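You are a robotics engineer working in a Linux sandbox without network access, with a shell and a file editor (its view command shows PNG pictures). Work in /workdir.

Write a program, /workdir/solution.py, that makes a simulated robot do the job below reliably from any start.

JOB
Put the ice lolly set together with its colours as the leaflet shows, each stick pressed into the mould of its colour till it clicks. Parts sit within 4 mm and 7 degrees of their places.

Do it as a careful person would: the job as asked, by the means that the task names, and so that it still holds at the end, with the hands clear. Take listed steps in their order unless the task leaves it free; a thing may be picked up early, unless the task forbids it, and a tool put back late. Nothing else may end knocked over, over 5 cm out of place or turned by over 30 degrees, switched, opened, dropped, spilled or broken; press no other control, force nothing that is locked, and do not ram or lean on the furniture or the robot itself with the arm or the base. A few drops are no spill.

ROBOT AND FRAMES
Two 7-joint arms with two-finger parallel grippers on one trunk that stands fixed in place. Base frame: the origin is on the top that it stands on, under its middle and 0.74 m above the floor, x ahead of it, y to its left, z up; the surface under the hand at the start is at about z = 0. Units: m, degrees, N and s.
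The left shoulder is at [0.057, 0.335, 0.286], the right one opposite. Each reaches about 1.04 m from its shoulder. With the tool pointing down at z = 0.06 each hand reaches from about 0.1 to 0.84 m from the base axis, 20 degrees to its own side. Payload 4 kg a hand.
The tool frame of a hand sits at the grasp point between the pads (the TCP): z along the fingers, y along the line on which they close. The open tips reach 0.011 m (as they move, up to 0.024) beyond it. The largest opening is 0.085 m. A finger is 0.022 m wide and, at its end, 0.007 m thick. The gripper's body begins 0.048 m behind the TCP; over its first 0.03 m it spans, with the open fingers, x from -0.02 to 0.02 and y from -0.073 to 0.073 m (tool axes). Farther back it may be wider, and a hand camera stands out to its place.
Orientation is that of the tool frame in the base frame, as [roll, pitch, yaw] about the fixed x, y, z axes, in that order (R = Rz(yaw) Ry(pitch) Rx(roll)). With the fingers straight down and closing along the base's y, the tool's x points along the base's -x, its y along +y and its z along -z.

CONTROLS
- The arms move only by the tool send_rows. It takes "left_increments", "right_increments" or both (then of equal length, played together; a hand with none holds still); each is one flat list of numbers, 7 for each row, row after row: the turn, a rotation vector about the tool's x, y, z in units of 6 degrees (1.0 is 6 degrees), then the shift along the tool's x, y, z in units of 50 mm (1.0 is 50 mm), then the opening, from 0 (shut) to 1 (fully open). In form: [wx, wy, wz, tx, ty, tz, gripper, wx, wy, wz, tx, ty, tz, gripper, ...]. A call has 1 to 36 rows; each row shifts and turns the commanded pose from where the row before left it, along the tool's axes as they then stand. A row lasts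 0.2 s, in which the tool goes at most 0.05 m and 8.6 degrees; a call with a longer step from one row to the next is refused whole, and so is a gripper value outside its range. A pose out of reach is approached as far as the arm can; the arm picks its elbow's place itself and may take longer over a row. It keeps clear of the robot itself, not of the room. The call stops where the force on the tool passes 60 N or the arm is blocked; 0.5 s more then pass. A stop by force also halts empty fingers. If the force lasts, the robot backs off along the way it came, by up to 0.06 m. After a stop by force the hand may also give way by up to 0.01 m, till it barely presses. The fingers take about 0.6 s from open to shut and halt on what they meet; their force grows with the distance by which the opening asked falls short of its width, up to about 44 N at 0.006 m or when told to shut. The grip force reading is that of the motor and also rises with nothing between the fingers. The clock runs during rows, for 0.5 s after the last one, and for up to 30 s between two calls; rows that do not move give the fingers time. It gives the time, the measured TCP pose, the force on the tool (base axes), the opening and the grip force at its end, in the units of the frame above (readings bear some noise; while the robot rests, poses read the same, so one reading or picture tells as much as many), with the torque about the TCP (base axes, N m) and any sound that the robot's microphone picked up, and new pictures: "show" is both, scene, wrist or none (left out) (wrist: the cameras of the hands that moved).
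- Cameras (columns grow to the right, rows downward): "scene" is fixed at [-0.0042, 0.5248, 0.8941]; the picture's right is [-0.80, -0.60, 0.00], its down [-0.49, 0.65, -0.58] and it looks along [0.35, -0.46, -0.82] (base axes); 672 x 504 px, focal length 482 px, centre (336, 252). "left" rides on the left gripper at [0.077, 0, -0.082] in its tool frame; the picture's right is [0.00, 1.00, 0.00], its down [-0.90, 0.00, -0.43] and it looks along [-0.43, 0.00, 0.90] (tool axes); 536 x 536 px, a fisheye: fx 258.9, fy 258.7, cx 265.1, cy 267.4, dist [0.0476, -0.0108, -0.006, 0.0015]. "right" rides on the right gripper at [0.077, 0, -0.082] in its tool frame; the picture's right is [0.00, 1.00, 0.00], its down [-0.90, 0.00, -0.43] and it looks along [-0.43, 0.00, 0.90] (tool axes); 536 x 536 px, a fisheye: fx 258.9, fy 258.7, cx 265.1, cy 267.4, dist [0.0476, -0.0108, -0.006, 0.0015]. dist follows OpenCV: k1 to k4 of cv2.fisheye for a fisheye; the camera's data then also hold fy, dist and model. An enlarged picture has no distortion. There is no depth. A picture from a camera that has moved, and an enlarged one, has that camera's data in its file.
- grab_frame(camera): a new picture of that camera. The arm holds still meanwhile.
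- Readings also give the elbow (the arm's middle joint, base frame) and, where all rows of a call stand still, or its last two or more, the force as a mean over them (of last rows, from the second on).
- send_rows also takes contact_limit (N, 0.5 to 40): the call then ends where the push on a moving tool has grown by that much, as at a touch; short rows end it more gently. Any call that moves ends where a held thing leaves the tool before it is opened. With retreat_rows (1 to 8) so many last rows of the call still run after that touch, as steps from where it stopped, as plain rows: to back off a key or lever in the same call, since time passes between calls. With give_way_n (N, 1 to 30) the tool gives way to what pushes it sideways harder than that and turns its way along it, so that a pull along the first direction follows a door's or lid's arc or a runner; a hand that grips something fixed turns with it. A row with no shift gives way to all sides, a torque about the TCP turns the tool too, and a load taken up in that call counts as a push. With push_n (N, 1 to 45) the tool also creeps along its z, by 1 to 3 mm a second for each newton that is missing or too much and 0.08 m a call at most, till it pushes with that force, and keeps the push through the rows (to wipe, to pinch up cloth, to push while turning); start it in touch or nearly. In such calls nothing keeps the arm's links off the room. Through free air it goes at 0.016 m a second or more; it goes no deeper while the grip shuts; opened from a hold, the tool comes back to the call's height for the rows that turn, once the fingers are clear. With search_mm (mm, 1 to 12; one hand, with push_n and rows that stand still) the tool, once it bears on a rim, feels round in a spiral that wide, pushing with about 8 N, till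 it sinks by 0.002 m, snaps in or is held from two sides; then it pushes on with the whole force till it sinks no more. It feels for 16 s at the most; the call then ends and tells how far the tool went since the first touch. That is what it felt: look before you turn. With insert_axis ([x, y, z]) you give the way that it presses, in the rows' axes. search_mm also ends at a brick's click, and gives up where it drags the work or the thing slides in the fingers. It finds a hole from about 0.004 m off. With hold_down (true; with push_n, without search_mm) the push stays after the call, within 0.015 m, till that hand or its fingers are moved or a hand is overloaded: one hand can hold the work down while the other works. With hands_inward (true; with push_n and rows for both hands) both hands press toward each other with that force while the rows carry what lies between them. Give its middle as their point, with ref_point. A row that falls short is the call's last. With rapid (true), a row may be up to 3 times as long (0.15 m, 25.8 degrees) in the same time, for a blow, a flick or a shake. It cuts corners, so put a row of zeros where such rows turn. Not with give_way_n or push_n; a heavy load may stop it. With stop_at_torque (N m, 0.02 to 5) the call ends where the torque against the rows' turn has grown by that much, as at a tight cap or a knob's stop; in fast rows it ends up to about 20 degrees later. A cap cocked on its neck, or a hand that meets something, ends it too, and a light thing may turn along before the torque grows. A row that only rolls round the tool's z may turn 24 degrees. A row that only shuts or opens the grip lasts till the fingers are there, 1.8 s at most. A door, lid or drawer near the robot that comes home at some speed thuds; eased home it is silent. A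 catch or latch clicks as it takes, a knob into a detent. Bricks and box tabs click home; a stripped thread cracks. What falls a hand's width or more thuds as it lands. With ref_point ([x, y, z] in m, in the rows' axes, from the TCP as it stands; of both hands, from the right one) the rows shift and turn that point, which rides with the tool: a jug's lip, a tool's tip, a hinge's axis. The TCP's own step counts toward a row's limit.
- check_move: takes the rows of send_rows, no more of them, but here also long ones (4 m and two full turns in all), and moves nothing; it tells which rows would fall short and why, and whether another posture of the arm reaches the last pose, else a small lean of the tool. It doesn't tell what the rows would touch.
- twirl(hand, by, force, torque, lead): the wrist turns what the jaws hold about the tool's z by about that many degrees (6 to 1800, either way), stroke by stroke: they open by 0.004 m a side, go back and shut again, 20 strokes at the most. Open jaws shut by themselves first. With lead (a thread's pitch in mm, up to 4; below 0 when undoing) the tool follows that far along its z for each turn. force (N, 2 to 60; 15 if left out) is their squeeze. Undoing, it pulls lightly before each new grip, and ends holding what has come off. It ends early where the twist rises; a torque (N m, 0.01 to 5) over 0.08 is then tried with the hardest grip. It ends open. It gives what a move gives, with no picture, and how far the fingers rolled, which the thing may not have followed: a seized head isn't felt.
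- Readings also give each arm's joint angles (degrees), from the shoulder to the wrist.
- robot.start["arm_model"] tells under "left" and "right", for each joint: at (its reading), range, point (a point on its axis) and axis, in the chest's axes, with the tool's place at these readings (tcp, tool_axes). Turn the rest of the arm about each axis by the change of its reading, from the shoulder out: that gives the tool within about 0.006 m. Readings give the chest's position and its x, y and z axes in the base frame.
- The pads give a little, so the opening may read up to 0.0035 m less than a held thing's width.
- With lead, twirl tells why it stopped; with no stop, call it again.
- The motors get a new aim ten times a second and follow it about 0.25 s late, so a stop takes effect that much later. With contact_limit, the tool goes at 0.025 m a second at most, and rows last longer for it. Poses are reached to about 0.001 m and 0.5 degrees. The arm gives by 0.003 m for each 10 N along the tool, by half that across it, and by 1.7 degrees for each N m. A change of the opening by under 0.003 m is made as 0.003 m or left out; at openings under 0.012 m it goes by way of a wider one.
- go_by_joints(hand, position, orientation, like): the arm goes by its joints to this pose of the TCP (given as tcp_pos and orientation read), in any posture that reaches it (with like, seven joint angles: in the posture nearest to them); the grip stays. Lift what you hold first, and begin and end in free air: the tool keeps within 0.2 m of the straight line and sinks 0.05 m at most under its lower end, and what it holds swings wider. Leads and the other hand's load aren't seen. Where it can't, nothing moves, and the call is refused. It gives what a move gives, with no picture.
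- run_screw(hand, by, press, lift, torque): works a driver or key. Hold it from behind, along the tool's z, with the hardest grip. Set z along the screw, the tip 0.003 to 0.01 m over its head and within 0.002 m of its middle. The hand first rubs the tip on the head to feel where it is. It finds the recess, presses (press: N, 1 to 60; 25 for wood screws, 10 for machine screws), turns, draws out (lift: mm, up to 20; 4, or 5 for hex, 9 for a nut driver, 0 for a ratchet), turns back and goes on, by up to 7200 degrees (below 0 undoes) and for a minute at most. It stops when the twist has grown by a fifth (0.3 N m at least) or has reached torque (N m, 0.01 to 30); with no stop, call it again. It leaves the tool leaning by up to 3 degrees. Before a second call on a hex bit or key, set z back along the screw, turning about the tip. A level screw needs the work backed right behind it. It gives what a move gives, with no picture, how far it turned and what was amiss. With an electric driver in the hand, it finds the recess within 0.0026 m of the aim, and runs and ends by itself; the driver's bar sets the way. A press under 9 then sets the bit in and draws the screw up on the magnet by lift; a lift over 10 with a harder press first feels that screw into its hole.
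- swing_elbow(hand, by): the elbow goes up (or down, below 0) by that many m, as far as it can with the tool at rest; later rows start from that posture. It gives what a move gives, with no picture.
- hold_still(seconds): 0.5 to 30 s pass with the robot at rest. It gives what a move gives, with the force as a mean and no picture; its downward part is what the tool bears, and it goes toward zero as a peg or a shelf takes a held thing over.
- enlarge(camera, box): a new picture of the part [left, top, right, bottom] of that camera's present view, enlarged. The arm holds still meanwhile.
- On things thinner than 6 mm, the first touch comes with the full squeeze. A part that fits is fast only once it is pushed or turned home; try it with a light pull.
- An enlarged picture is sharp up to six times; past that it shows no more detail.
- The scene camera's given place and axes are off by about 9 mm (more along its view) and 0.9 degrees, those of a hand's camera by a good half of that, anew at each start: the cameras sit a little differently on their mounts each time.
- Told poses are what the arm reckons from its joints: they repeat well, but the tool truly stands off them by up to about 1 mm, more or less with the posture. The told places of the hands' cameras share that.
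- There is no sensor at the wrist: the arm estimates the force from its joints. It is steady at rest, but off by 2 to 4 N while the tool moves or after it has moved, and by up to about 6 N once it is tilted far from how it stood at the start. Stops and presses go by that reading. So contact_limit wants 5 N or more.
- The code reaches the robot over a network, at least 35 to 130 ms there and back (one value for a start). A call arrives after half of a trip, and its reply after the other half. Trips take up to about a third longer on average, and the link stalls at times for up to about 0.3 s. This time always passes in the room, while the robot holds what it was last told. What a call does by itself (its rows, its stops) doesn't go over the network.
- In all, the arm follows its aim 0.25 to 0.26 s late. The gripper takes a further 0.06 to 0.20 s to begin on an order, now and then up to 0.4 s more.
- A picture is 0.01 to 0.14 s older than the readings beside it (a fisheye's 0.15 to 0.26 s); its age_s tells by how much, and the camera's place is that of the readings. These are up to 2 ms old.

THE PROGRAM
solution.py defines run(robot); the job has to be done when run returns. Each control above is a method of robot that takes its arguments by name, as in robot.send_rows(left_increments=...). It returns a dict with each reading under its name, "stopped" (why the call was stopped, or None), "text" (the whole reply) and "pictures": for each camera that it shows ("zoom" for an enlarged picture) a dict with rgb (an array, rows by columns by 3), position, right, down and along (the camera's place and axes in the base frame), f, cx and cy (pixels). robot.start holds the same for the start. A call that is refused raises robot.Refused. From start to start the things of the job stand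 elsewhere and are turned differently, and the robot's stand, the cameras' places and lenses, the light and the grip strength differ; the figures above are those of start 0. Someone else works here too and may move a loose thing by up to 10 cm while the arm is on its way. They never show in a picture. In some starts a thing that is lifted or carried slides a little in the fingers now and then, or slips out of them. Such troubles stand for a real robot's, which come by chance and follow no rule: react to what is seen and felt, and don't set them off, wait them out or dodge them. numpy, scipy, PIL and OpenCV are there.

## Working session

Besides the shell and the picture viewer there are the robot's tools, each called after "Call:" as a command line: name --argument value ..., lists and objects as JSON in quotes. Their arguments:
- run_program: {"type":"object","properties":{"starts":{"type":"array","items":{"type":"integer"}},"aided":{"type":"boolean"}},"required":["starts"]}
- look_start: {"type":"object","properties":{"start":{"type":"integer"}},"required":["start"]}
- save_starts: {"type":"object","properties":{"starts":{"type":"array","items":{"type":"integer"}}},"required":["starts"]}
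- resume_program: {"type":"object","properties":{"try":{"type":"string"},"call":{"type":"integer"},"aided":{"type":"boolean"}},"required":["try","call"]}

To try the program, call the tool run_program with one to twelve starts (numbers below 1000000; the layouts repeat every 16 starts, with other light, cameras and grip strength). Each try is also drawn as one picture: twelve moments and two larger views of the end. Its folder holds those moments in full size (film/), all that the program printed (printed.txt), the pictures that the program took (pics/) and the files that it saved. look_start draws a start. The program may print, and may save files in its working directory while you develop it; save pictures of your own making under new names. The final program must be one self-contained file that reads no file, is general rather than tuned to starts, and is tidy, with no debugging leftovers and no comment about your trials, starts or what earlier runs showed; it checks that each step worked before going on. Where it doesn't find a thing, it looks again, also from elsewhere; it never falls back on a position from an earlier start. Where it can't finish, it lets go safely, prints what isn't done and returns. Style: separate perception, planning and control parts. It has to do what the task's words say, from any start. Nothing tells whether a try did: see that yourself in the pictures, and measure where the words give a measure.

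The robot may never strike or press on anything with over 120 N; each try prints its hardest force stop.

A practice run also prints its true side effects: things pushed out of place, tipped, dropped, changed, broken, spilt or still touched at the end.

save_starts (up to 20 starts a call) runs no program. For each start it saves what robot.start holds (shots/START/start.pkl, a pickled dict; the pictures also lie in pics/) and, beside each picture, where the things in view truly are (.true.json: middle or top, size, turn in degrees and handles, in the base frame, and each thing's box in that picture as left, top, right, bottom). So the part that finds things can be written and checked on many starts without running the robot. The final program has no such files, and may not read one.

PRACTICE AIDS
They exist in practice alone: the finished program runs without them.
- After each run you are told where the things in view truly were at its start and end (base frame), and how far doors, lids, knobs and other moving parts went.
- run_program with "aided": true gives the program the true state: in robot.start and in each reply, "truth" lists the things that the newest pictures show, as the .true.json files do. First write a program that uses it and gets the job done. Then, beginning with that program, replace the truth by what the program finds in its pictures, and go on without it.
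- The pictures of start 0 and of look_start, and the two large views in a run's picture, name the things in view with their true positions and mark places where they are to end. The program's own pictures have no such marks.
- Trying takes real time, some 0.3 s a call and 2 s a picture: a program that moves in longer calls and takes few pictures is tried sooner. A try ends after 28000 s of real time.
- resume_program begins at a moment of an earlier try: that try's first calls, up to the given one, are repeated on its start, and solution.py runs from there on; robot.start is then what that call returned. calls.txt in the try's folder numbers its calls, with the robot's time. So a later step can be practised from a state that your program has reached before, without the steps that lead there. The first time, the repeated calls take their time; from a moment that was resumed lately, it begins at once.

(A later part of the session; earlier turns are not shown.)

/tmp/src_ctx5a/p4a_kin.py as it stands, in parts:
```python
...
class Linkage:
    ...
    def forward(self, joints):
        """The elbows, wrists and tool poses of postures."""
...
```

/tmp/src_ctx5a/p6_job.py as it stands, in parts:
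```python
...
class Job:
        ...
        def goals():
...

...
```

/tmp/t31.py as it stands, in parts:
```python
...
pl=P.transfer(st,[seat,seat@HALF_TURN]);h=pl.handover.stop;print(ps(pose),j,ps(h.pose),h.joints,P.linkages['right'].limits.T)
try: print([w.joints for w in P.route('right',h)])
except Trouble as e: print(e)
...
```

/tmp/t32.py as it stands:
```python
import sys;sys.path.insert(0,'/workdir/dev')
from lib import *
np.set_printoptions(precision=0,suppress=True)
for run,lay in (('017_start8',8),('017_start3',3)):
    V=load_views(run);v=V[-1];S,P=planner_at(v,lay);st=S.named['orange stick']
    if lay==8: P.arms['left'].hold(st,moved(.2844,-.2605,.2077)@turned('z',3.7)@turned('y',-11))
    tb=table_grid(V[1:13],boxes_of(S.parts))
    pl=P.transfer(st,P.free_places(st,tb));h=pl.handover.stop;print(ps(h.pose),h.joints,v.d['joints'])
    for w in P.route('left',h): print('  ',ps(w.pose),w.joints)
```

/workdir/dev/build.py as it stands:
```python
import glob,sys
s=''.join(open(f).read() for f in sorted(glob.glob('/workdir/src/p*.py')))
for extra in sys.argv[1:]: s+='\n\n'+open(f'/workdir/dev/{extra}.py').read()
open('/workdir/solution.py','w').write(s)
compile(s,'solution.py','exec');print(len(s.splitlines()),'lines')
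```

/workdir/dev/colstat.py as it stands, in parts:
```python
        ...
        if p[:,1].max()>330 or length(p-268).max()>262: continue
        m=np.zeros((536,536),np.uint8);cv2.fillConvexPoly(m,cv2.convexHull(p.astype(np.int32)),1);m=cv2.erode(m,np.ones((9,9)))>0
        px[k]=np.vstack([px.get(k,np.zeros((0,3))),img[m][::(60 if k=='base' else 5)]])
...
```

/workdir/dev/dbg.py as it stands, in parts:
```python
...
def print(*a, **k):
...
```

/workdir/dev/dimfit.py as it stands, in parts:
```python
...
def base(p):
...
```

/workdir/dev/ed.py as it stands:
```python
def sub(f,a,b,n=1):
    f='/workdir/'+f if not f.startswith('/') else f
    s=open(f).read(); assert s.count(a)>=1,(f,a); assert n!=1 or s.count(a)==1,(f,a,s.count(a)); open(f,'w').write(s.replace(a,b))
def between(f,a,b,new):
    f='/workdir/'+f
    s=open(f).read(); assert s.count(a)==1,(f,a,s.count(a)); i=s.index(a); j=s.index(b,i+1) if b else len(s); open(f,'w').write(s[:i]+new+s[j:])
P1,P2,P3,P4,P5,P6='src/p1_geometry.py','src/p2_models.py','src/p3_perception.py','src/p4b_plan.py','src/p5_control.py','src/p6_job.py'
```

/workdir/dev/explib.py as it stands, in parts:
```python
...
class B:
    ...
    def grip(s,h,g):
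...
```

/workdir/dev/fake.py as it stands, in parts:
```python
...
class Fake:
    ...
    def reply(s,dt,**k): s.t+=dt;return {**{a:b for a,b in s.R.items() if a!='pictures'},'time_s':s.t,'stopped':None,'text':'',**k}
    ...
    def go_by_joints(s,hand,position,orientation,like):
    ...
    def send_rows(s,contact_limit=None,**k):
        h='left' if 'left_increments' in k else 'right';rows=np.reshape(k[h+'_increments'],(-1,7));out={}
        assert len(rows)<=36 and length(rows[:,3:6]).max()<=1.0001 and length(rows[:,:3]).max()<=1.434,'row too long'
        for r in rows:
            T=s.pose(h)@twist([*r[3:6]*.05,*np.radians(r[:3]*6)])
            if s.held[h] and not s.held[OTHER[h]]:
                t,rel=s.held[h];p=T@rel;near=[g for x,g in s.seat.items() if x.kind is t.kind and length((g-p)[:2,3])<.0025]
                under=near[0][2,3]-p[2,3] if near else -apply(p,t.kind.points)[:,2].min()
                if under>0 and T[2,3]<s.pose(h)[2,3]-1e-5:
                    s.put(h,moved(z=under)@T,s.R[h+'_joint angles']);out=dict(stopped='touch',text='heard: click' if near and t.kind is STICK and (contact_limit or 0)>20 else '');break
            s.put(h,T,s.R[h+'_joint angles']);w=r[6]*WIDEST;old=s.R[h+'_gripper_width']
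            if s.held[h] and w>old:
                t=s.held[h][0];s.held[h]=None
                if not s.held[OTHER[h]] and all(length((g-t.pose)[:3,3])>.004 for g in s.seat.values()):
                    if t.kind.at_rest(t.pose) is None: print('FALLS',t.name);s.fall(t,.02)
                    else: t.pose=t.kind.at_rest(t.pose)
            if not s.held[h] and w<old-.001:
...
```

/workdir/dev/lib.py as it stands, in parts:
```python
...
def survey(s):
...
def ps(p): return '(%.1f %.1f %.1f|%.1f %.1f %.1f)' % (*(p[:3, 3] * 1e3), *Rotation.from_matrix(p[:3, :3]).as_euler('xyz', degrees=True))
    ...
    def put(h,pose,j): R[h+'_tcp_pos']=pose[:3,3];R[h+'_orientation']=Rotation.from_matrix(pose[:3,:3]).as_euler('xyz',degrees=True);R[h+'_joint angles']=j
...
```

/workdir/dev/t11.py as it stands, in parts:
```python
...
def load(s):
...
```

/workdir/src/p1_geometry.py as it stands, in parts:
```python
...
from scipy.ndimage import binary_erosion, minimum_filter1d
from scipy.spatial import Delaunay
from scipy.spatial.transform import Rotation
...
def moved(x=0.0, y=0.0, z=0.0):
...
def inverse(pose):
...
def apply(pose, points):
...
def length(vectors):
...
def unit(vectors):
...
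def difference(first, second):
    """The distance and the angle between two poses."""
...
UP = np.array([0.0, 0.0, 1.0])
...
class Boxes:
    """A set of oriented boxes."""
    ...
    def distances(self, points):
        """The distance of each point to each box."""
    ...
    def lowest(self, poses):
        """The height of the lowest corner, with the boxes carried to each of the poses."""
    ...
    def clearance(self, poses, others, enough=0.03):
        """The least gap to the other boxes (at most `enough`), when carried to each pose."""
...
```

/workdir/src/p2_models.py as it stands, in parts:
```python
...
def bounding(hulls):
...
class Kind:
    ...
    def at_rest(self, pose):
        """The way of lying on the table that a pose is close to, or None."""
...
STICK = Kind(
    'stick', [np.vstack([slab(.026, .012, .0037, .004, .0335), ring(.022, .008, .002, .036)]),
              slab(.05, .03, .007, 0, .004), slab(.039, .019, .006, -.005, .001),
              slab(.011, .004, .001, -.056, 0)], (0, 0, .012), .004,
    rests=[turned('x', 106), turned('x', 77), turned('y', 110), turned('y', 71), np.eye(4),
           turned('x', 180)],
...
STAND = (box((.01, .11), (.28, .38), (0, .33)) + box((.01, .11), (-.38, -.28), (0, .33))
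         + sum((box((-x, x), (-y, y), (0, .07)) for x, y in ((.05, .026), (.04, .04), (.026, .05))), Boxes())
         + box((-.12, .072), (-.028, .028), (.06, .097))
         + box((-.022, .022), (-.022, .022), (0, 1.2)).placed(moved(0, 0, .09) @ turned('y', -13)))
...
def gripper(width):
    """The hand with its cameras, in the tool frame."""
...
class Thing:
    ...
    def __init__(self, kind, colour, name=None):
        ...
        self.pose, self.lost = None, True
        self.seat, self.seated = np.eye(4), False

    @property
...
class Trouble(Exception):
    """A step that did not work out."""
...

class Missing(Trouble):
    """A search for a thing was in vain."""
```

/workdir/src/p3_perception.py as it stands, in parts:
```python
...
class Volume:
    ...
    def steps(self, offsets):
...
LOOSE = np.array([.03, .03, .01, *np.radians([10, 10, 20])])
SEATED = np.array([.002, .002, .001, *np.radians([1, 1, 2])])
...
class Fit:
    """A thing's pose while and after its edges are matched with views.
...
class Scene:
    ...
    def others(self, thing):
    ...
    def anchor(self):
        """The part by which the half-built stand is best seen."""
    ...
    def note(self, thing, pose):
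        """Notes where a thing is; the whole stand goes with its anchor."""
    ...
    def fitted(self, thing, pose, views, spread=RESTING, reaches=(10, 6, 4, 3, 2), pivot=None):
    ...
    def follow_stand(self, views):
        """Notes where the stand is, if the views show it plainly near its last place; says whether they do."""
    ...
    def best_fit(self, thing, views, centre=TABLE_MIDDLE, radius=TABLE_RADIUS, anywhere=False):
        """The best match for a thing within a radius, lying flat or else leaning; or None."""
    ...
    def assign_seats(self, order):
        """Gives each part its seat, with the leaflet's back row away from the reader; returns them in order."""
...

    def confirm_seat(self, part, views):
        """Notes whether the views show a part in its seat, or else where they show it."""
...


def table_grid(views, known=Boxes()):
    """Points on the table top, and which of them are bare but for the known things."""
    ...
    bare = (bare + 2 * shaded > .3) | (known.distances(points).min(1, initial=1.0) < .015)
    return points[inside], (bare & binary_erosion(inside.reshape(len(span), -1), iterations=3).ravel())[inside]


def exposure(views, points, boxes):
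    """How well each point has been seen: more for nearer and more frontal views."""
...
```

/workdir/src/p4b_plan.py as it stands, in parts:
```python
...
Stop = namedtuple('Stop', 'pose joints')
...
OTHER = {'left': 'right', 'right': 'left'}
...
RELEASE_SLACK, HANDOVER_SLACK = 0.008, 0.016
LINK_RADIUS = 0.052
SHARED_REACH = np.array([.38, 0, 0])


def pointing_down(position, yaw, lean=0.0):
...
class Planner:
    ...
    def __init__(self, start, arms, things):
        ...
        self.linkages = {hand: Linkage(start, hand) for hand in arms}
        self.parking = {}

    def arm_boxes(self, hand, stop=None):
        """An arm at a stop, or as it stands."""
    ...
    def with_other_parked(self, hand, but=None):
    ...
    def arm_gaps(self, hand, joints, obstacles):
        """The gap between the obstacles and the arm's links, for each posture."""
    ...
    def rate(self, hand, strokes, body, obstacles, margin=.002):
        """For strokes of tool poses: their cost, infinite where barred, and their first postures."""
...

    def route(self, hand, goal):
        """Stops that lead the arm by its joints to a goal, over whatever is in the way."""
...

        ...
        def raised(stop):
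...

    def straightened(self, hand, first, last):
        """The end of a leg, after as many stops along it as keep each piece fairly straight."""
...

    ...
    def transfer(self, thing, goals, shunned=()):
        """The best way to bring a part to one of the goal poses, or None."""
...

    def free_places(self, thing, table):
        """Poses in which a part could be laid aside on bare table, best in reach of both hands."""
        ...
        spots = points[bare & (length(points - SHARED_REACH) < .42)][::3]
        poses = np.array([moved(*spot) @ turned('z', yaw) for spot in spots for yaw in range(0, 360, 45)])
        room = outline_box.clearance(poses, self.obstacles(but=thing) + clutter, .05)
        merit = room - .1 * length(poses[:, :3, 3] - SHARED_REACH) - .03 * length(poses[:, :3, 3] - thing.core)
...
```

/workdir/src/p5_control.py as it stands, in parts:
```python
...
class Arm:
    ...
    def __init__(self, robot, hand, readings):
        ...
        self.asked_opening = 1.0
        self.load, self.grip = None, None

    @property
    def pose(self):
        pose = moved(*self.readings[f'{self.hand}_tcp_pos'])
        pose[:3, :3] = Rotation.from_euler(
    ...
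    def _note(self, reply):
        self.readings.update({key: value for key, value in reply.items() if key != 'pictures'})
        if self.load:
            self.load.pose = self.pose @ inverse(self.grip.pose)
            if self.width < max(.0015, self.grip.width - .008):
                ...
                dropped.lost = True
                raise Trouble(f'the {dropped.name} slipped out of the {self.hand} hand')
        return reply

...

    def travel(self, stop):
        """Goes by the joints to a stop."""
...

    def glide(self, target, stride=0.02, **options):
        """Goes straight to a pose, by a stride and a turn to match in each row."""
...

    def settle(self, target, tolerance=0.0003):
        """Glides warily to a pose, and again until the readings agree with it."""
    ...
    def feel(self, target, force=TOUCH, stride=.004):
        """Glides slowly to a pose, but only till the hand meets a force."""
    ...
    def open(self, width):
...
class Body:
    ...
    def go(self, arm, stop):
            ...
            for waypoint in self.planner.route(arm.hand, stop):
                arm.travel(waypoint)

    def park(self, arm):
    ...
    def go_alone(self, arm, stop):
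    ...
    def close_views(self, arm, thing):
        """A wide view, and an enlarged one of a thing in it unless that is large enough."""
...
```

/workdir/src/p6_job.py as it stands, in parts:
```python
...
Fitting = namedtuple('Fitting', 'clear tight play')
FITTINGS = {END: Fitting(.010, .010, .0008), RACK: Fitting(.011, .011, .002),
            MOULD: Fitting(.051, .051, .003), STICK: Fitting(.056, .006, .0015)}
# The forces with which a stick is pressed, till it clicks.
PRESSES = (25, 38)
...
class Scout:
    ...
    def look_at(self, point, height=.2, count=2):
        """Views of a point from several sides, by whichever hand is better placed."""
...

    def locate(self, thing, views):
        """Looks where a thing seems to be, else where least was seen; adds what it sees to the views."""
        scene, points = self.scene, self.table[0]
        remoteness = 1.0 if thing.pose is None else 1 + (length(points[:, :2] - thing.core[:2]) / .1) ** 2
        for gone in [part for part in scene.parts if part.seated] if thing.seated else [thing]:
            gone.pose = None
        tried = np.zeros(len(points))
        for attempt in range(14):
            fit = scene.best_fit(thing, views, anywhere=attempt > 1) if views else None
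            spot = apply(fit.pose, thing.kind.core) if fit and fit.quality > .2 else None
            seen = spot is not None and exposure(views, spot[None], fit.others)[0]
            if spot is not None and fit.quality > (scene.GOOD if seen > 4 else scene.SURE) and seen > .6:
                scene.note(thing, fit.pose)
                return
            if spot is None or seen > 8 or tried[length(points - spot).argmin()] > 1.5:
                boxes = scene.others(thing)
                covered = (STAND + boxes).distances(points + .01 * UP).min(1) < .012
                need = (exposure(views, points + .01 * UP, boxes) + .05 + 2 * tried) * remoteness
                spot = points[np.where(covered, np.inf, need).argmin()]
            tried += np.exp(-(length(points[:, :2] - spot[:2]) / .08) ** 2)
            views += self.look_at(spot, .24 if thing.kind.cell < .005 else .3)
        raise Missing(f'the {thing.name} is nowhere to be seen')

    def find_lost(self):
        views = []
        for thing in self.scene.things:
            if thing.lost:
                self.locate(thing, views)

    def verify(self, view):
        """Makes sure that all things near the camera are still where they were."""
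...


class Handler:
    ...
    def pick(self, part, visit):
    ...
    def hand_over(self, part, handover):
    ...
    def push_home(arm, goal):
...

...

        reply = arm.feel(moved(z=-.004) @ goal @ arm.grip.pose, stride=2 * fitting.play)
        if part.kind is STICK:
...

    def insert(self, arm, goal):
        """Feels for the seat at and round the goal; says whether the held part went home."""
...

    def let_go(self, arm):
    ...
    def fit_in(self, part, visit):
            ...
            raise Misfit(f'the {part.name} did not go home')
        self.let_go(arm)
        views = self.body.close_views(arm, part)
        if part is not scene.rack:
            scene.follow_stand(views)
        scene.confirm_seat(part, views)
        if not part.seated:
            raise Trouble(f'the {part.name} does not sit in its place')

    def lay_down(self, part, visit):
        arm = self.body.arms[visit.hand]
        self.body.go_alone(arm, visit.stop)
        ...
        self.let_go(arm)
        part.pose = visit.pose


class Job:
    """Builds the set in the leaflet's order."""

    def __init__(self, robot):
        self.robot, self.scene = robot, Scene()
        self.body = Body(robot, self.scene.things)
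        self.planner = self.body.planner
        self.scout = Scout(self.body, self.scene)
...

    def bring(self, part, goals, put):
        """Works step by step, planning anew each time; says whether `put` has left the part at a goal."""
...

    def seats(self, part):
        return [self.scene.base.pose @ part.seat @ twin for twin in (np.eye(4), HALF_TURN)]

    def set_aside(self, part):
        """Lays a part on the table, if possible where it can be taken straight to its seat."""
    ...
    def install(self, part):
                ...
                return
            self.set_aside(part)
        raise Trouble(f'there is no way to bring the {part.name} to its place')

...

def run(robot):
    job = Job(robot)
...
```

```bash
cd /workdir; mkdir -p bak; cp -r src bak/ctx6a; grep -n "ANY_LEVELS\|TABLE_MIDDLE,\|IN_BLOCK_LEVEL" src/p3_perception.py | head -4; cat > /tmp/e3.py <<'E'
exec(open('/workdir/dev/ed.py').read())
sub(P1,"from scipy.spatial import Delaunay","from scipy.sparse.csgraph import dijkstra\nfrom scipy.spatial import Delaunay")
between(P4,"    def route(self, hand, goal):","    def straightened(self",'''    def raised(self, hand, stop):
        """Stops above another, in much the same posture."""
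        linkage = self.linkages[hand]
        toward = unit((linkage.shoulder - stop.pose[:3, 3]) * [1, 1, 0])
        poses = np.array([moved(*(rise * UP + nearer * toward)) @ stop.pose for rise, nearer
                          in itertools.product((0, .06, .12, .2, .28), (0, .09, -.09)) if rise or nearer])
        joints, strain = linkage.postures(poses)
        change = np.abs(joints - stop.joints).max(-1)
        costs = np.where(change < 100, strain + change / 30, np.inf)
        return [Stop(pose, postures[cost.argmin()])
                for pose, postures, cost in zip(poses, joints, costs) if np.isfinite(cost.min())]

    def route(self, hand, goal):
        """Stops that lead the arm by its joints to a goal, over or round whatever is in the way.

        The quickest chain of stops is taken, and its legs are made dearer if they prove too tight.
        """
        arm, linkage = self.arms[hand], self.linkages[hand]
        body, ends = arm.body(), (Stop(arm.pose, arm.joints), goal)
        obstacles = self.obstacles(arm.load) + self.arm_boxes(OTHER[hand])

        def gaps(joints, tools):
            return np.minimum.reduce([body.clearance(tools, obstacles), body.lowest(tools),
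                                      self.arm_gaps(hand, joints, obstacles)])

        end_gaps = [gaps(end.joints[None], end.pose[None])[0] for end in ends]

        def shortfall(first, last):
            shares = np.linspace(0, 1, 4 + int(np.abs(last.joints - first.joints).max() / 3))[:, None]
            joints = first.joints + shares * (last.joints - first.joints)
            tools = linkage.forward(joints)[2]
            tools[:, :3, 3] += (1 - shares) * (first.pose[:3, 3] - tools[0, :3, 3])
            wanted = np.min([gap - .003 + .15 * length(tools[:, :3, 3] - end.pose[:3, 3])
                             for gap, end in zip(end_gaps, ends)], axis=0, initial=.025)
            return (wanted - gaps(joints, tools)).max(initial=0)

        strays = np.clip(np.linspace(arm.joints, goal.joints, 120) + self.chance.normal(0, STRAYING, (120, 7)),
                         *(linkage.limits + [15, -15]).T)
        tools = linkage.forward(strays)[2]
        clear = gaps(strays, tools) > .04
        stops = [*ends, *self.raised(hand, ends[0]), *self.raised(hand, goal)]
        tolls = np.repeat([8, 30], [len(stops), clear.sum()])
        stops += map(Stop, tools[clear], strays[clear])
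        postures = np.array([stop.joints for stop in stops])
        costs = np.abs(postures[:, None] - postures).max(-1) + tolls[:, None] + tolls
        shortfalls = {}
        while len(shortfalls) < 400:
            before, legs, here = dijkstra(costs, indices=1, return_predecessors=True)[1], [], 0
            while here != 1:
                legs.append((here, before[here]))
                here = before[here]
            leg = next((leg for leg in (legs[-1], *legs) if leg not in shortfalls), None)
            if leg is None:
                if max(map(shortfalls.get, legs)) > .012:
                    break
                return [stop for first, last in legs for stop in self.straightened(hand, stops[first], stops[last])]
            shortfalls[leg] = shortfall(stops[leg[0]], stops[leg[1]])
            if shortfalls[leg] > 0:
                costs[[number for number in leg if number > 1]] += 4
                costs[leg[::-1]] += 100 + 1e5 * shortfalls[leg]
        raise Trouble(f'there is no clear way for the {hand} arm')

''')
sub(P4,"LINK_RADIUS = 0.052\n","LINK_RADIUS = 0.052\n# By how many degrees each joint strays from its straight way in the search for a way round.\nSTRAYING = (25, 20, 10, 20, 20, 20, 20)\n")
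sub(P4,"        self.parking = {}\n","        self.parking, self.chance = {}, np.random.default_rng(0)\n")

# control
between(P5,"    def travel(self, stop):","    def glide(self",'''    def travel(self, stop, linkage):
        """Goes by the joints to a stop; if that is refused, follows the same way in straight steps."""
        orientation = Rotation.from_matrix(stop.pose[:3, :3]).as_euler('xyz', degrees=True)
        try:
            self._note(self.robot.go_by_joints(hand=self.hand, position=stop.pose[:3, 3].tolist(),
                                               orientation=orientation.tolist(), like=stop.joints.tolist()))
        except self.robot.Refused:
            count = 2 + int(np.abs(stop.joints - self.joints).max() / 15)
            for pose in [*linkage.forward(np.linspace(self.joints, stop.joints, count))[2][1:-1], stop.pose]:
                self.settle(pose, .002)
        if difference(self.pose, stop.pose)[0] > .02:
            raise Trouble(f'the {self.hand} arm was stopped on its way')

''')
sub(P5,"arm.travel(waypoint)","arm.travel(waypoint, self.planner.linkages[arm.hand])")
sub(P5,"        self.load, self.grip = None, None\n\n    @property\n    def pose","        self.load, self.grip = None, None\n        self.heard_click = False\n\n    @property\n    def pose")
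sub(P5,"        if self.load:\n            self.load.pose =","        self.heard_click |= 'snap' in reply['text'] or 'click' in reply['text']\n        if self.load:\n            self.load.pose =")
sub(P5,"raise Trouble(f'the {dropped.name} slipped","raise Dropped(f'the {dropped.name} slipped")
sub(P2,"class Missing(Trouble):",'class Dropped(Trouble):\n    """A part fell, and may have upset others."""\n\n\nclass Missing(Trouble):')

# perception
between(P3,"    def confirm_seat(self, part, views):","def table_grid(",'''    def in_seat(self, part, views):
        """Whether the views show a part in its seat; None if they don't show enough of that place."""
        seat = self.base.pose @ part.seat
        fit = max((self.fitted(part, seat, views, spread) for spread in (SEATED, LOOSE / 3)), key=Fit.merit)
        offset = apply(fit.pose, part.kind.core) - apply(seat, part.kind.core)
        if fit.quality > self.FAIR:
            return length(offset[:2]) < .007 and abs(offset[2]) < .004 and difference(fit.pose, seat)[1] < 7
        return False if len(fit.misses) > 40 and fit.shown > .5 and fit.quality < .25 else None

    def seat(self, part):
        part.pose, part.seated, part.fitted, part.lost = self.base.pose @ part.seat, True, True, False

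    def check_seats(self, parts, views):
        """Counts those of the seated parts as lost that the views show to be out of their seats."""
        for part in parts:
            if part.seated and self.in_seat(part, views) == False:
                part.seated, part.lost = False, True


''')
sub(P3,"part.seated, part.fitted, part.lost = self.base.pose @ part.seat, True, True, False","part.seated, part.lost = self.base.pose @ part.seat, True, False\n        part.has_been_seated = True")
sub(P3,"            return length(offset[:2]) < .007 and abs(offset[2]) < .004 and difference(fit.pose, seat)[1] < 7","            return bool(length(offset[:2]) < .007 and abs(offset[2]) < .004 and difference(fit.pose, seat)[1] < 7)")
sub(P3,"views) == False:","views) is False:")
sub(P2,"        self.seat, self.seated = np.eye(4), False\n","        self.seat, self.seated, self.has_been_seated = np.eye(4), False, False\n")

# job
between(P6,"    def locate(self, thing, views):","    def find_lost(self):",'''    def locate(self, thing, views):
        """Looks where a thing seems to be, else where least was seen; adds what it sees to the views."""
        scene, points = self.scene, self.table[0]
        last = None if thing.pose is None else thing.core
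        remoteness = 1.0 if last is None else 1 + (length(points[:, :2] - last[:2]) / .1) ** 2
        for gone in [part for part in scene.parts if part.seated] if thing.seated else [thing]:
            gone.pose = None
        tried = np.zeros(len(points))
        for attempt in range(14):
            if views and thing.has_been_seated and not thing.seated and scene.in_seat(thing, views):
                scene.seat(thing)
                return
            region = {} if last is None or attempt > 8 else dict(centre=last, radius=.16 + .04 * attempt)
            fit = scene.best_fit(thing, views, anywhere=last is not None or attempt > 1, **region) if views else None
            spot = apply(fit.pose, thing.kind.core) if fit and fit.quality > .2 else None
            seen = spot is not None and exposure(views, spot[None], fit.others)[0]
            least = scene.SURE if seen < 4 else scene.GOOD if seen < 8 or attempt < 6 else scene.FAIR
            if spot is not None and fit.quality > least and seen > .6:
                scene.note(thing, fit.pose)
                return
            if spot is None or seen > 8 or tried[length(points - spot).argmin()] > 1.5:
                boxes = scene.others(thing)
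                covered = (STAND + boxes).distances(points + .01 * UP).min(1) < .012
                need = (exposure(views, points + .01 * UP, boxes) + .05 + 2 * tried) * remoteness
                spot = points[np.where(covered & (attempt > 0 or last is None), np.inf, need).argmin()]
            tried += np.exp(-(length(points[:, :2] - spot[:2]) / .08) ** 2)
            views += self.look_at(spot, .24 if thing.kind.cell < .005 else .3)
        raise Missing(f'the {thing.name} is nowhere to be seen')

''')
sub(P6,"    def verify(self, view):",'''    def inspect(self):
        """Looks at the stand from several sides, to see that all that was put in is still in place."""
        scene = self.scene
        views = [] if scene.anchor.lost else self.look_at(scene.base.core, .28, 3)
        if not views or not scene.follow_stand(views):
            self.locate(scene.anchor, views)
        scene.check_seats([part for part in scene.parts if part is not scene.anchor and part is not scene.base], views)

    def verify(self, view):''')
between(P6,"        reply = arm.feel(moved(z=-.004) @ goal","    def insert(self",'''        arm.heard_click = False
        arm.feel(moved(z=-.004) @ goal @ arm.grip.pose, stride=2 * fitting.play)
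        if not arm.heard_click and .003 < gap() < fitting.tight - .004:
            arm.feel(moved(z=-.004 - gap()) @ arm.pose, 10, .002)
        if part.kind is not STICK:
            return gap() < .003
        entered = gap() < .0035
        for force in PRESSES:
            if entered and not arm.heard_click:
                arm.feel(moved(z=-.045) @ arm.pose, force, .002)
        return entered or arm.heard_click

''')
sub(P6,"STICK: Fitting(.056, .006, .0015)","STICK: Fitting(.056, .012, .0015)")
between(P6,"        self.let_go(arm)\n        views = self.body.close_views(arm, part)","    def lay_down(self",'''        self.let_go(arm)
        scene.seat(part)
        views = self.body.close_views(arm, part)
        if part is not scene.rack:
            scene.follow_stand(views)
        scene.check_seats([part], views)
        if not part.seated:
            raise Trouble(f'the {part.name} does not sit in its place')

''')
sub(P6,"        part.pose = visit.pose\n","""        part.pose = visit.pose

    def shed(self, arm):
        \"\"\"Sets the held part down on bare table by feel, however it may sit in the fingers.\"\"\"
        part, stop = arm.load, self.planner.shedding_stop(arm.hand, self.scout.table)
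        self.body.go_alone(arm, stop)
        arm.feel(moved(z=.002 - gripper(arm.width).lowest(arm.pose[None])[0]) @ arm.pose, stride=.005)
        self.let_go(arm)
        part.lost = True
""")
between(P6,"    def bring(self, part, goals, put):","    def seats(self",'''    def holder(self):
        return next((arm for arm in self.body.arms.values() if arm.load), None)

    def bring(self, part, goals, put):
        """Works step by step, planning anew each time; says whether `put` has left the part at a goal."""
        shunned, troubles = [], Counter()
        while troubles.total() < 12:
            plan = None
            try:
                self.scout.find_lost()
                if part.seated:
                    return True
                plan = self.planner.transfer(part, goals(), shunned)
                if plan is None or troubles[Misfit] == 2:
                    return False
                if plan.picking:
                    self.handler.pick(part, plan.picking)
                elif plan.handover:
                    self.handler.hand_over(part, plan.handover)
                else:
                    put(part, plan.placing)
                    return True
            except (Dropped, Missing):
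                raise
            except Trouble as trouble:
                print(f'Trying again: {trouble}.')
                troubles[type(trouble)] += 1
                if plan and plan.picking:
                    shunned.append(plan.picking)
                if troubles.total() % 3 == 0:
                    self.start_afresh(part)
        raise Trouble(f'the {part.name} keeps going wrong')

    def start_afresh(self, part):
        """Empties the hands, and forgets where exactly a part is."""
        if self.holder():
            self.handler.shed(self.holder())
        part.lost = True

''')
between(P6,"            self.set_aside(part)\n        raise Trouble(f'there is no way","def run(robot):",'''            if not self.set_aside(part):
                self.start_afresh(part)
        raise Trouble(f'there is no way to bring the {part.name} to its place')

    def build(self):
        """Installs part after part; after a mishap and at the end, goes over the stand again."""
        sequence = self.scene.assign_seats(self.scout.survey(self.robot.start))
        patience = 14
        while patience > 0:
            patience -= 1
            try:
                self.empty_hands()
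                if any(part.seated for part in sequence):
                    self.scout.inspect()
                    self.scout.find_lost()
                if all(part.seated for part in sequence):
                    return
                for part in sequence:
                    if not part.seated:
                        self.install(part)
            except Trouble as trouble:
                print(f'Looking everything over: {trouble}.')
                patience -= 0 if isinstance(trouble, Dropped) else 3

    def empty_hands(self):
        for arm in self.body.arms.values():
            if arm.load:
                self.handler.shed(arm)

    def finish(self):
        """Leaves the hands empty and clear of the work."""
        with contextlib.suppress(Trouble):
            self.empty_hands()
        for arm in self.body.arms.values():
            with contextlib.suppress(Trouble):
                self.body.park(arm)


''')
sub(P6,'''    def holder(self):
        return next((arm for arm in self.body.arms.values() if arm.load), None)

''','')
sub(P6,'''        if self.holder():
            self.handler.shed(self.holder())
''','''        self.empty_hands()
''')
open('/workdir/'+P4,'a').write('''
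    def shedding_stop(self, hand, table):
        """A stop over bare table from which the held part, lowered, has least far to tip."""
        arm, poses, extra = self.arms[hand], [], []
        body, core = arm.body(), apply(inverse(arm.grip.pose), arm.load.kind.core)
        spots = self.free_spots(table, arm.load)
        room = np.minimum(self.clutter(table, arm.load).distances(spots + .02 * UP).min(1), .12)
        merit = room - .1 * length(spots - SHARED_REACH)
        for yaw, lean in itertools.product(range(0, 360, 45), (0, -30, 30, -55, 55)):
            pose = pointing_down((0, 0, 0), yaw, lean)
            pose = moved(*-apply(pose, core)[:2], -body.lowest(pose[None])[0]) @ pose
            steady = arm.load.kind.at_rest(pose @ inverse(arm.grip.pose)) is not None
            for best in np.argsort(-merit)[:36:3]:
                poses.append(moved(*spots[best]) @ pose)
                extra.append((0 if steady else 60 * apply(pose, core)[2]) + abs(lean) / 60 - 40 * merit[best])
        strokes = np.array([moved(z=rise) for rise in (.1, .05, .01)]) @ np.array(poses)[:, None]
        costs, joints = self.rate(hand, strokes, body, self.with_other_parked(hand, but=arm.load), .008)
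        best = (costs + extra).argmin()
        if np.isinf(costs[best]):
            raise Trouble(f'there is no room to set the {arm.load.name} down')
        return Stop(strokes[best, 0], joints[best])
''')
between(P4,"    def free_places(self, thing, table):","        poses = np.array([moved(*spot) @ turned",'''    def clutter(self, table, but):
        """All that is known to stand on the table, and whatever else was seen there."""
        points = table.points[~table.bare]
        return self.obstacles(but) + Boxes([moved(*point) for point in points], np.full((len(points), 3), .01))

    @staticmethod
    def free_spots(table):
        return table.points[table.bare & (length(table.points - SHARED_REACH) < .42)][::3]

    def free_places(self, thing, table):
        """Poses in which a part could be laid aside on bare table, best in reach of both hands."""
        rest, spots = thing.kind.rests[0], self.free_spots(table)
        outline_box = bounding([apply(rest, thing.kind.points)])
''')
sub(P4,"self.obstacles(but=thing) + clutter, .05)","self.clutter(table, thing), .05)")
sub(P4,"self.free_spots(table, arm.load)","self.free_spots(table)")
sub(P3,"def table_grid(views","Table = namedtuple('Table', 'points bare')\n\n\ndef table_grid(views")
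sub(P3,"    return points[inside], (bare & binary_erosion(inside.reshape(len(span), -1), iterations=3).ravel())[inside]","    bare &= binary_erosion(inside.reshape(len(span), -1), iterations=3).ravel()\n    return Table(points[inside], bare[inside])")
sub(P6,"self.scene, self.table[0]","self.scene, self.table.points")
E
python /tmp/e3.py && python dev/build.py dbg && sed -i 's/^try: print(\[w.joints/t0=time.time()\ntry: print([w.joints/; s/^jj=np/print(time.time()-t0);jj=np/' /tmp/t31.py && python /tmp/t31.py | head -5 && python /tmp/t32.py
```

```text
21:TABLE_MIDDLE, TABLE_RADIUS = np.array([.4, 0, 0]), 0.8
23:IN_BLOCK_LEVEL = 0.006
24:ANY_LEVELS = (0.0, IN_BLOCK_LEVEL, .016, .03, .056)
475:    def best_fit(self, thing, views, centre=TABLE_MIDDLE, radius=TABLE_RADIUS, anywhere=False):
2084 lines
(595.0 -273.2 120.4|-180.0 1.0 -132.7) [   6.   40.    0.   84.   -1.   55. -138.] (500.0 212.2 105.8|180.0 -67.5 90.0) [ 30.  59.  -0.  93.  74. -56. -29.] [[-175. -126. -175.    2. -175. -117. -175.]
 [ 175.  126.  175.  145.  175.  117.  175.]]
there is no clear way for the right arm
0.8260467052459717
[[ 595.  638.  681.  718.  747.  762.  762.  743.  706.  651.  581.  500.]
(506.4 153.3 136.5|113.0 3.5 1.5) [-14.  52.   0. 104. -68.  74.  62.] {'left': array([ 68.,  48.,  -2.,  46.,   0.,  86., 106.]), 'right': array([-51.,  -2.,   9.,  92.,   0.,  90.,  -0.])}
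   (506.4 153.3 196.5|113.0 3.5 1.5) [-14.  45.   0. 104. -67.  77.  55.]
   (506.4 153.3 136.5|113.0 3.5 1.5) [-14.  52.   0. 104. -68.  74.  62.]
(508.7 33.3 136.0|112.5 3.3 1.4) [  1.  52.   0. 106. -82.  69.  63.] {'left': array([ 28.,   9.,  -2., 113., -14.,  51.,  64.]), 'right': array([-49.,  -2.,  11.,  92.,   0.,  91.,   0.])}
   (508.7 33.3 196.0|112.5 3.3 1.4) [  1.  44.   0. 106. -80.  70.  55.]
   (508.7 33.3 136.0|112.5 3.3 1.4) [  1.  52.   0. 106. -82.  69.  63.]
```

```bash
cd /workdir; cat > /tmp/t33.py <<'E'
exec(open('/tmp/t31.py').read().split('t0=time')[0])
np.set_printoptions(precision=3)
arm=P.arms['right'];body=arm.body();ob=P.obstacles(st)+P.arm_boxes('left')
for nm,e in (('start',Stop(arm.pose,arm.joints)),('goal',h)):
    R=P.raised('right',e);print(nm,len(R))
    for s in [e]+R[:6]:
        jj=np.linspace(e.joints,s.joints,6);T=P.linkages['right'].forward(jj)[2]
        print(ps(s.pose),s.joints.round(),np.minimum(body.clearance(T,ob),body.lowest(T)),P.arm_gaps('right',jj,ob).min().round(3))
E
python /tmp/t33.py
```

```text
(595.0 -273.2 120.4|-180.0 1.0 -132.7) [   6.   40.    0.   84.   -1.   55. -138.] (500.0 212.2 105.8|180.0 -67.5 90.0) [ 30.  59.  -0.  93.  74. -56. -29.] [[-175. -126. -175.    2. -175. -117. -175.]
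 [ 175.  126.  175.  145.  175.  117.  175.]]
start 13
(595.0 -273.2 120.4|-180.0 1.0 -132.7) [   6.   40.    0.   84.   -1.   55. -138.] [0.03 0.03 0.03 0.03 0.03 0.03] 0.071
(505.5 -282.7 120.4|-180.0 1.0 -132.7) [   6.   31.    0.  103.   -1.   46. -138.] [0.03  0.03  0.03  0.019 0.018 0.018] 0.071
(684.5 -263.8 120.4|-180.0 1.0 -132.7) [   6.   52.   -0.   60.   -1.   68. -138.] [0.03  0.03  0.03  0.03  0.018 0.007] 0.054
(595.0 -273.2 180.4|-180.0 1.0 -132.7) [   6.   36.    0.   79.   -1.   64. -138.] [0.03 0.03 0.03 0.03 0.03 0.03] 0.071
(505.5 -282.7 180.4|-180.0 1.0 -132.7) [   6.   26.   -0.   98.   -1.   55. -138.] [0.03 0.03 0.03 0.03 0.03 0.03] 0.071
(684.5 -263.8 180.4|-180.0 1.0 -132.7) [   6.   49.   -0.   54.   -1.   76. -138.] [0.03  0.03  0.03  0.03  0.03  0.029] 0.07
(595.0 -273.2 240.4|-180.0 1.0 -132.7) [   6.   33.   -0.   73.   -1.   73. -138.] [0.03 0.03 0.03 0.03 0.03 0.03] 0.071
goal 14
(500.0 212.2 105.8|180.0 -67.5 90.0) [ 30.  59.  -0.  93.  74. -56. -29.] [0.03 0.03 0.03 0.03 0.03 0.03] 0.058
(443.3 142.3 105.8|180.0 -67.5 90.0) [ 26.  55.  -0. 110.  71. -62. -15.] [0.03 0.03 0.03 0.03 0.03 0.03] 0.058
(556.7 282.1 105.8|180.0 -67.5 90.0) [ 33.  66.  -0.  72.  81. -51. -46.] [0.03  0.03  0.03  0.03  0.027 0.021] 0.057
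(500.0 212.2 165.8|180.0 -67.5 90.0) [ 30.  52.  -0.  94.  78. -55. -37.] [0.03 0.03 0.03 0.03 0.03 0.03] 0.057
(443.3 142.3 165.8|180.0 -67.5 90.0) [ 26.  47.  -0. 111.  75. -59. -24.] [0.03 0.03 0.03 0.03 0.03 0.03] 0.058
(556.7 282.1 165.8|180.0 -67.5 90.0) [ 33.  60.  -0.  73.  85. -51. -52.] [0.03 0.03 0.03 0.03 0.03 0.03] 0.056
(500.0 212.2 225.8|180.0 -67.5 90.0) [ 30.  46.   0.  93.  83. -54. -45.] [0.03 0.03 0.03 0.03 0.03 0.03] 0.057
```

```bash
cd /workdir; cat > /tmp/t34.py <<'E'
exec(open('/tmp/t31.py').read().split('t0=time')[0])
import inspect,textwrap
src=open('/workdir/src/p4b_plan.py').read();src=textwrap.dedent(src[src.index('    def route('):src.index('    def straightened(')])
src=src.replace("        if leg is None:\n","        if leg is None:\n            print('evals',len(shortfalls),'nodes',len(stops),[(l,round(shortfalls[l],3)) for l in legs])\n")
for pen in (4,10,20):
    exec(src.replace('+= 4',f'+= {pen}').replace('< 400','< 1500'))
    for k in range(3):
        t0=time.time()
        try: r=route(P,'right',h)
        except Trouble as e: print(e)
        print(pen,round(time.time()-t0,1))
print(ps(S.leaflet.pose))
E
python /tmp/t34.py | sed 's/np.int32//g; s/np.float64//g' | tail -n +3
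```

```text
evals 246 nodes 29 [((0, (8)), (0.0)), (((8), (24)), (0.016)), (((24), (1)), (0.0))]
there is no clear way for the right arm
4 1.0
evals 246 nodes 29 [((0, (8)), (0.0)), (((8), (24)), (0.016)), (((24), (1)), (0.0))]
there is no clear way for the right arm
4 0.7
evals 246 nodes 29 [((0, (8)), (0.0)), (((8), (24)), (0.016)), (((24), (1)), (0.0))]
there is no clear way for the right arm
4 0.9
evals 246 nodes 29 [((0, (8)), (0.0)), (((8), (24)), (0.016)), (((24), (1)), (0.0))]
there is no clear way for the right arm
10 0.9
evals 246 nodes 29 [((0, (8)), (0.0)), (((8), (24)), (0.016)), (((24), (1)), (0.0))]
there is no clear way for the right arm
10 0.8
evals 246 nodes 29 [((0, (8)), (0.0)), (((8), (24)), (0.016)), (((24), (1)), (0.0))]
there is no clear way for the right arm
10 1.0
evals 246 nodes 29 [((0, (8)), (0.0)), (((8), (24)), (0.016)), (((24), (1)), (0.0))]
there is no clear way for the right arm
20 0.8
evals 246 nodes 29 [((0, (8)), (0.0)), (((8), (24)), (0.016)), (((24), (1)), (0.0))]
there is no clear way for the right arm
20 0.9
evals 246 nodes 29 [((0, (8)), (0.0)), (((8), (24)), (0.016)), (((24), (1)), (0.0))]
there is no clear way for the right arm
20 0.9
(588.6 -0.4 1.1|-0.1 -0.1 -87.8)
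```

```bash
cd /workdir; sed -i 's/clear = gaps(strays, tools) > .04/clear = gaps(strays, tools) > .028/' src/p4b_plan.py; python /tmp/t34.py | sed 's/np.int32//g; s/np.float64//g; s/[()]//g' | tail -n +3 | cut -c1-120
```

```text
evals 175 nodes 63 [0, 10, 0.0, 10, 43, 0.0, 43, 1, 0.0]
4 0.7
evals 55 nodes 62 [0, 46, 0.0, 46, 1, 0.0]
4 0.1
evals 89 nodes 78 [0, 45, 0.0, 45, 1, 0.0]
4 0.3
evals 39 nodes 62 [0, 40, 0.0, 40, 1, 0.0]
10 0.2
evals 120 nodes 59 [0, 39, 0.0, 39, 21, 0.0, 21, 1, 0.0]
10 0.5
evals 58 nodes 67 [0, 53, 0.0, 53, 1, 0.0]
10 0.2
evals 76 nodes 66 [0, 35, 0.0, 35, 1, 0.0]
20 0.2
evals 125 nodes 63 [0, 41, 0.0, 41, 27, 0.0, 27, 1, 0.0]
20 0.4
evals 114 nodes 62 [0, 43, 0.0, 43, 21, 0.0, 21, 1, 0.0]
20 0.4
588.6 -0.4 1.1|-0.1 -0.1 -87.8
```

```bash
cd /workdir; sed -i 's/clear = gaps(strays, tools) > .028/clear = (gaps(strays, tools) > .028) \& (body.lowest(tools) > .1)/' src/p4b_plan.py; sed -i 's/if number > 1\]\] += 4/if number > 1]] += 8/' src/p4b_plan.py; sed -i "s/heard: click/heard: snap/" dev/fake.py; python dev/build.py dbg; export OMP_NUM_THREADS=1; (timeout 1500 python dev/fake.py 14 drop=2,9,20 move=16 > /tmp/o0 2>&1 &) ; (timeout 1500 python dev/fake.py 6 drop=5,22 move=20,30 > /tmp/o2 2>&1 &); sleep 520; tail -n 18 /tmp/o0 /tmp/o2 | cut -c1-250; tail -n 2 /tmp/fake14/log.txt /tmp/fake6/log.txt | cut -c1-150
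```

```text
2084 lines
==> /tmp/o0 <==
MOVE yellow mould
Trying again: the yellow mould is not where it was.
DROP first end (303.4 327.2 0.0|0.0 0.0 12.1)
Looking everything over: the second end slipped out of the right hand.
DROP yellow mould (271.6 2.8 80.0|180.0 0.0 -49.1)
Looking everything over: the yellow mould slipped out of the right hand.
DROP orange stick (294.5 10.0 15.5|106.0 0.0 -87.1)
Looking everything over: the orange stick slipped out of the right hand.
The set is put together.
lay 14 sim 903 real 253 off: []

==> /tmp/o2 <==
==> /tmp/fake14/log.txt <==
  903 PRINT The set is put together.
  903 END real 253 cpu 249

==> /tmp/fake6/log.txt <==
 1022 PLAN #1160 orange mould ('2.4', 'left p1 lean0 pen0', None, 'left p1 lean0 pen0') 0.2s
 1023    refit orange mould v475 q0.94 f1.00 n291 (256.2 -21.9 -0.2|-0.0 0.0 178.8) shift [ 0.1 -0.1 -0.2  0.  -0.  -0.1  0. ] 
```

```bash
cd /workdir; pkill -f fake.py; grep -n "PRINT\|PLAN" /tmp/fake6/log.txt | cut -c1-140 | sed -n 1,40p;  grep -c "" /tmp/fake6/log.txt; grep "held\|inserted\|seated" /tmp/fake6/log.txt | tail -8 | cut -c1-170
```

```text
23:   54 PLAN #23 yellow stick ('0.9', 'left p2 lean1 pen0', None, 'left p2 lean1 pen0') 9.1s
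27:   69 PLAN #35 yellow stick ('0.2', None, None, 'left p2 lean1 pen0') 8.1s
30:   80 PLAN #42 second end ('0.8', 'left p0 lean0 pen0', None, 'left p0 lean0 pen0') 0.2s
34:   89 PLAN #53 second end ('0.5', None, None, 'left p0 lean0 pen0') 0.1s
45:  103 PLAN #67 first end ('0.7', 'left p0 lean0 pen0', None, 'left p0 lean0 pen0') 0.2s
49:  113 PLAN #78 first end ('0.5', None, None, 'left p0 lean0 pen0') 0.2s
60:  127 PLAN #91 rack ('0.7', 'right p0 lean0 pen0', None, 'right p0 lean0 pen0') 0.0s
64:  143 PLAN #101 rack ('0.2', None, None, 'right p0 lean0 pen0') 0.0s
65:  144 PRINT Looking everything over: the rack slipped out of the right hand.
91:  173 PLAN #122 second end ('1.8', 'left p0 lean0 pen0', None, 'left p0 lean0 pen0') 0.2s
93:  184 PRINT Trying again: the second end needs another grip.
94:  184 PLAN #128 second end None 0.1s
95:  184 PLAN #128 second end None 1.5s
104:  194 PLAN #137 first end ('0.9', 'left p0 lean0 pen0', None, 'left p0 lean0 pen0') 0.1s
108:  204 PLAN #148 first end ('0.6', None, None, 'left p0 lean0 pen0') 0.1s
119:  220 PLAN #161 rack ('1.0', 'right p0 lean0 pen0', None, 'right p0 lean0 pen0') 0.0s
123:  236 PLAN #172 rack ('0.4', None, None, 'right p0 lean0 pen0') 0.0s
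133:  250 PRINT Trying again: the rack does not sit in its place.
138:  257 PLAN #190 orange mould ('2.5', 'right p1 lean0 pen0', None, 'right p1 lean0 pen0') 0.2s
140:  261 PRINT Trying again: the blue mould is not where it was.
144:  264 PLAN #199 orange mould ('2.6', 'left p1 lean0 pen0', None, 'left p1 lean0 pen0') 0.1s
148:  282 PLAN #212 orange mould ('0.7', None, None, 'left p1 lean0 pen0') 0.1s
159:  296 PRINT Trying again: the orange mould does not sit in its place.
165:  298 PLAN #230 orange mould ('2.3', 'left p1 lean0 pen0', None, 'left p1 lean0 pen0') 0.1s
169:  307 PLAN #241 orange mould ('0.5', None, None, 'left p1 lean0 pen0') 0.1s
180:  317 PRINT Trying again: the orange mould does not sit in its place.
186:  319 PLAN #259 orange mould ('2.4', 'left p1 lean0 pen0', None, 'left p1 lean0 pen0') 0.1s
190:  328 PLAN #270 orange mould ('0.5', None, None, 'left p1 lean0 pen0') 0.1s
201:  338 PRINT Trying again: the orange mould does not sit in its place.
207:  340 PLAN #288 orange mould ('2.3', 'left p1 lean0 pen0', None, 'left p1 lean0 pen0') 0.1s
211:  349 PLAN #299 orange mould ('0.5', None, None, 'left p1 lean0 pen0') 0.1s
222:  359 PRINT Trying again: the orange mould does not sit in its place.
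228:  361 PLAN #317 orange mould ('2.4', 'left p1 lean0 pen0', None, 'left p1 lean0 pen0') 0.1s
232:  370 PLAN #328 orange mould ('0.5', None, None, 'left p1 lean0 pen0') 0.1s
243:  380 PRINT Trying again: the orange mould does not sit in its place.
249:  382 PLAN #346 orange mould ('2.4', 'left p1 lean0 pen0', None, 'left p1 lean0 pen0') 0.1s
253:  391 PLAN #357 orange mould ('0.5', None, None, 'left p1 lean0 pen0') 0.1s
264:  401 PRINT Trying again: the orange mould does not sit in its place.
270:  403 PLAN #375 orange mould ('2.4', 'left p1 lean0 pen0', None, 'left p1 lean0 pen0') 0.1s
274:  412 PLAN #386 orange mould ('0.5', None, None, 'left p1 lean0 pen0') 0.1s
955
 1125    seated orange mould v531 q0.94 f1.00 n290 (256.2 -21.7 -0.3|0.1 -0.0 -1.2) shift [ 0.  -0.1 -5.3  0.1 -0.  -0.1 -0. ] 
 1127    seated orange mould v533 q0.92 f1.00 n230 (255.9 -22.2 0.0|-0.2 0.2 -1.0) shift [-0.  -0.2 -5.  -0.2  0.3  0.1  0. ] 
 1127    seated orange mould v533 q0.92 f1.00 n229 (255.7 -21.9 -0.3|-0.1 0.4 -1.0) shift [-0.1 -0.1 -5.3 -0.1  0.4  0.   0. ] 
 1136    held orange mould v539 q0.95 f1.00 n417 (256.3 -21.7 125.0|0.1 -0.0 179.0) shift [-0.2 -0.2  0.  -0.   0.1 -0.   0. ] 1.3s
 1139    held orange mould v541 q0.95 f1.00 n419 (256.2 -21.9 70.0|-0.0 -0.0 178.9) shift [-0. -0.  0. -0. -0. -0.  0.] 1.1s
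 1143   inserted True [ 0.  0. -4.]
 1145    seated orange mould v543 q0.94 f1.00 n289 (256.2 -22.0 -0.1|-0.0 -0.0 -1.2) shift [ 0.  -0.2 -5.1 -0.  -0.  -0.1 -0. ] 
 1145    seated orange mould v543 q0.94 f1.00 n289 (256.2 -21.7 -0.3|0.1 -0.0 -1.2) shift [ 0.  -0.1 -5.3  0.1 -0.  -0.1 -0. ] 
```

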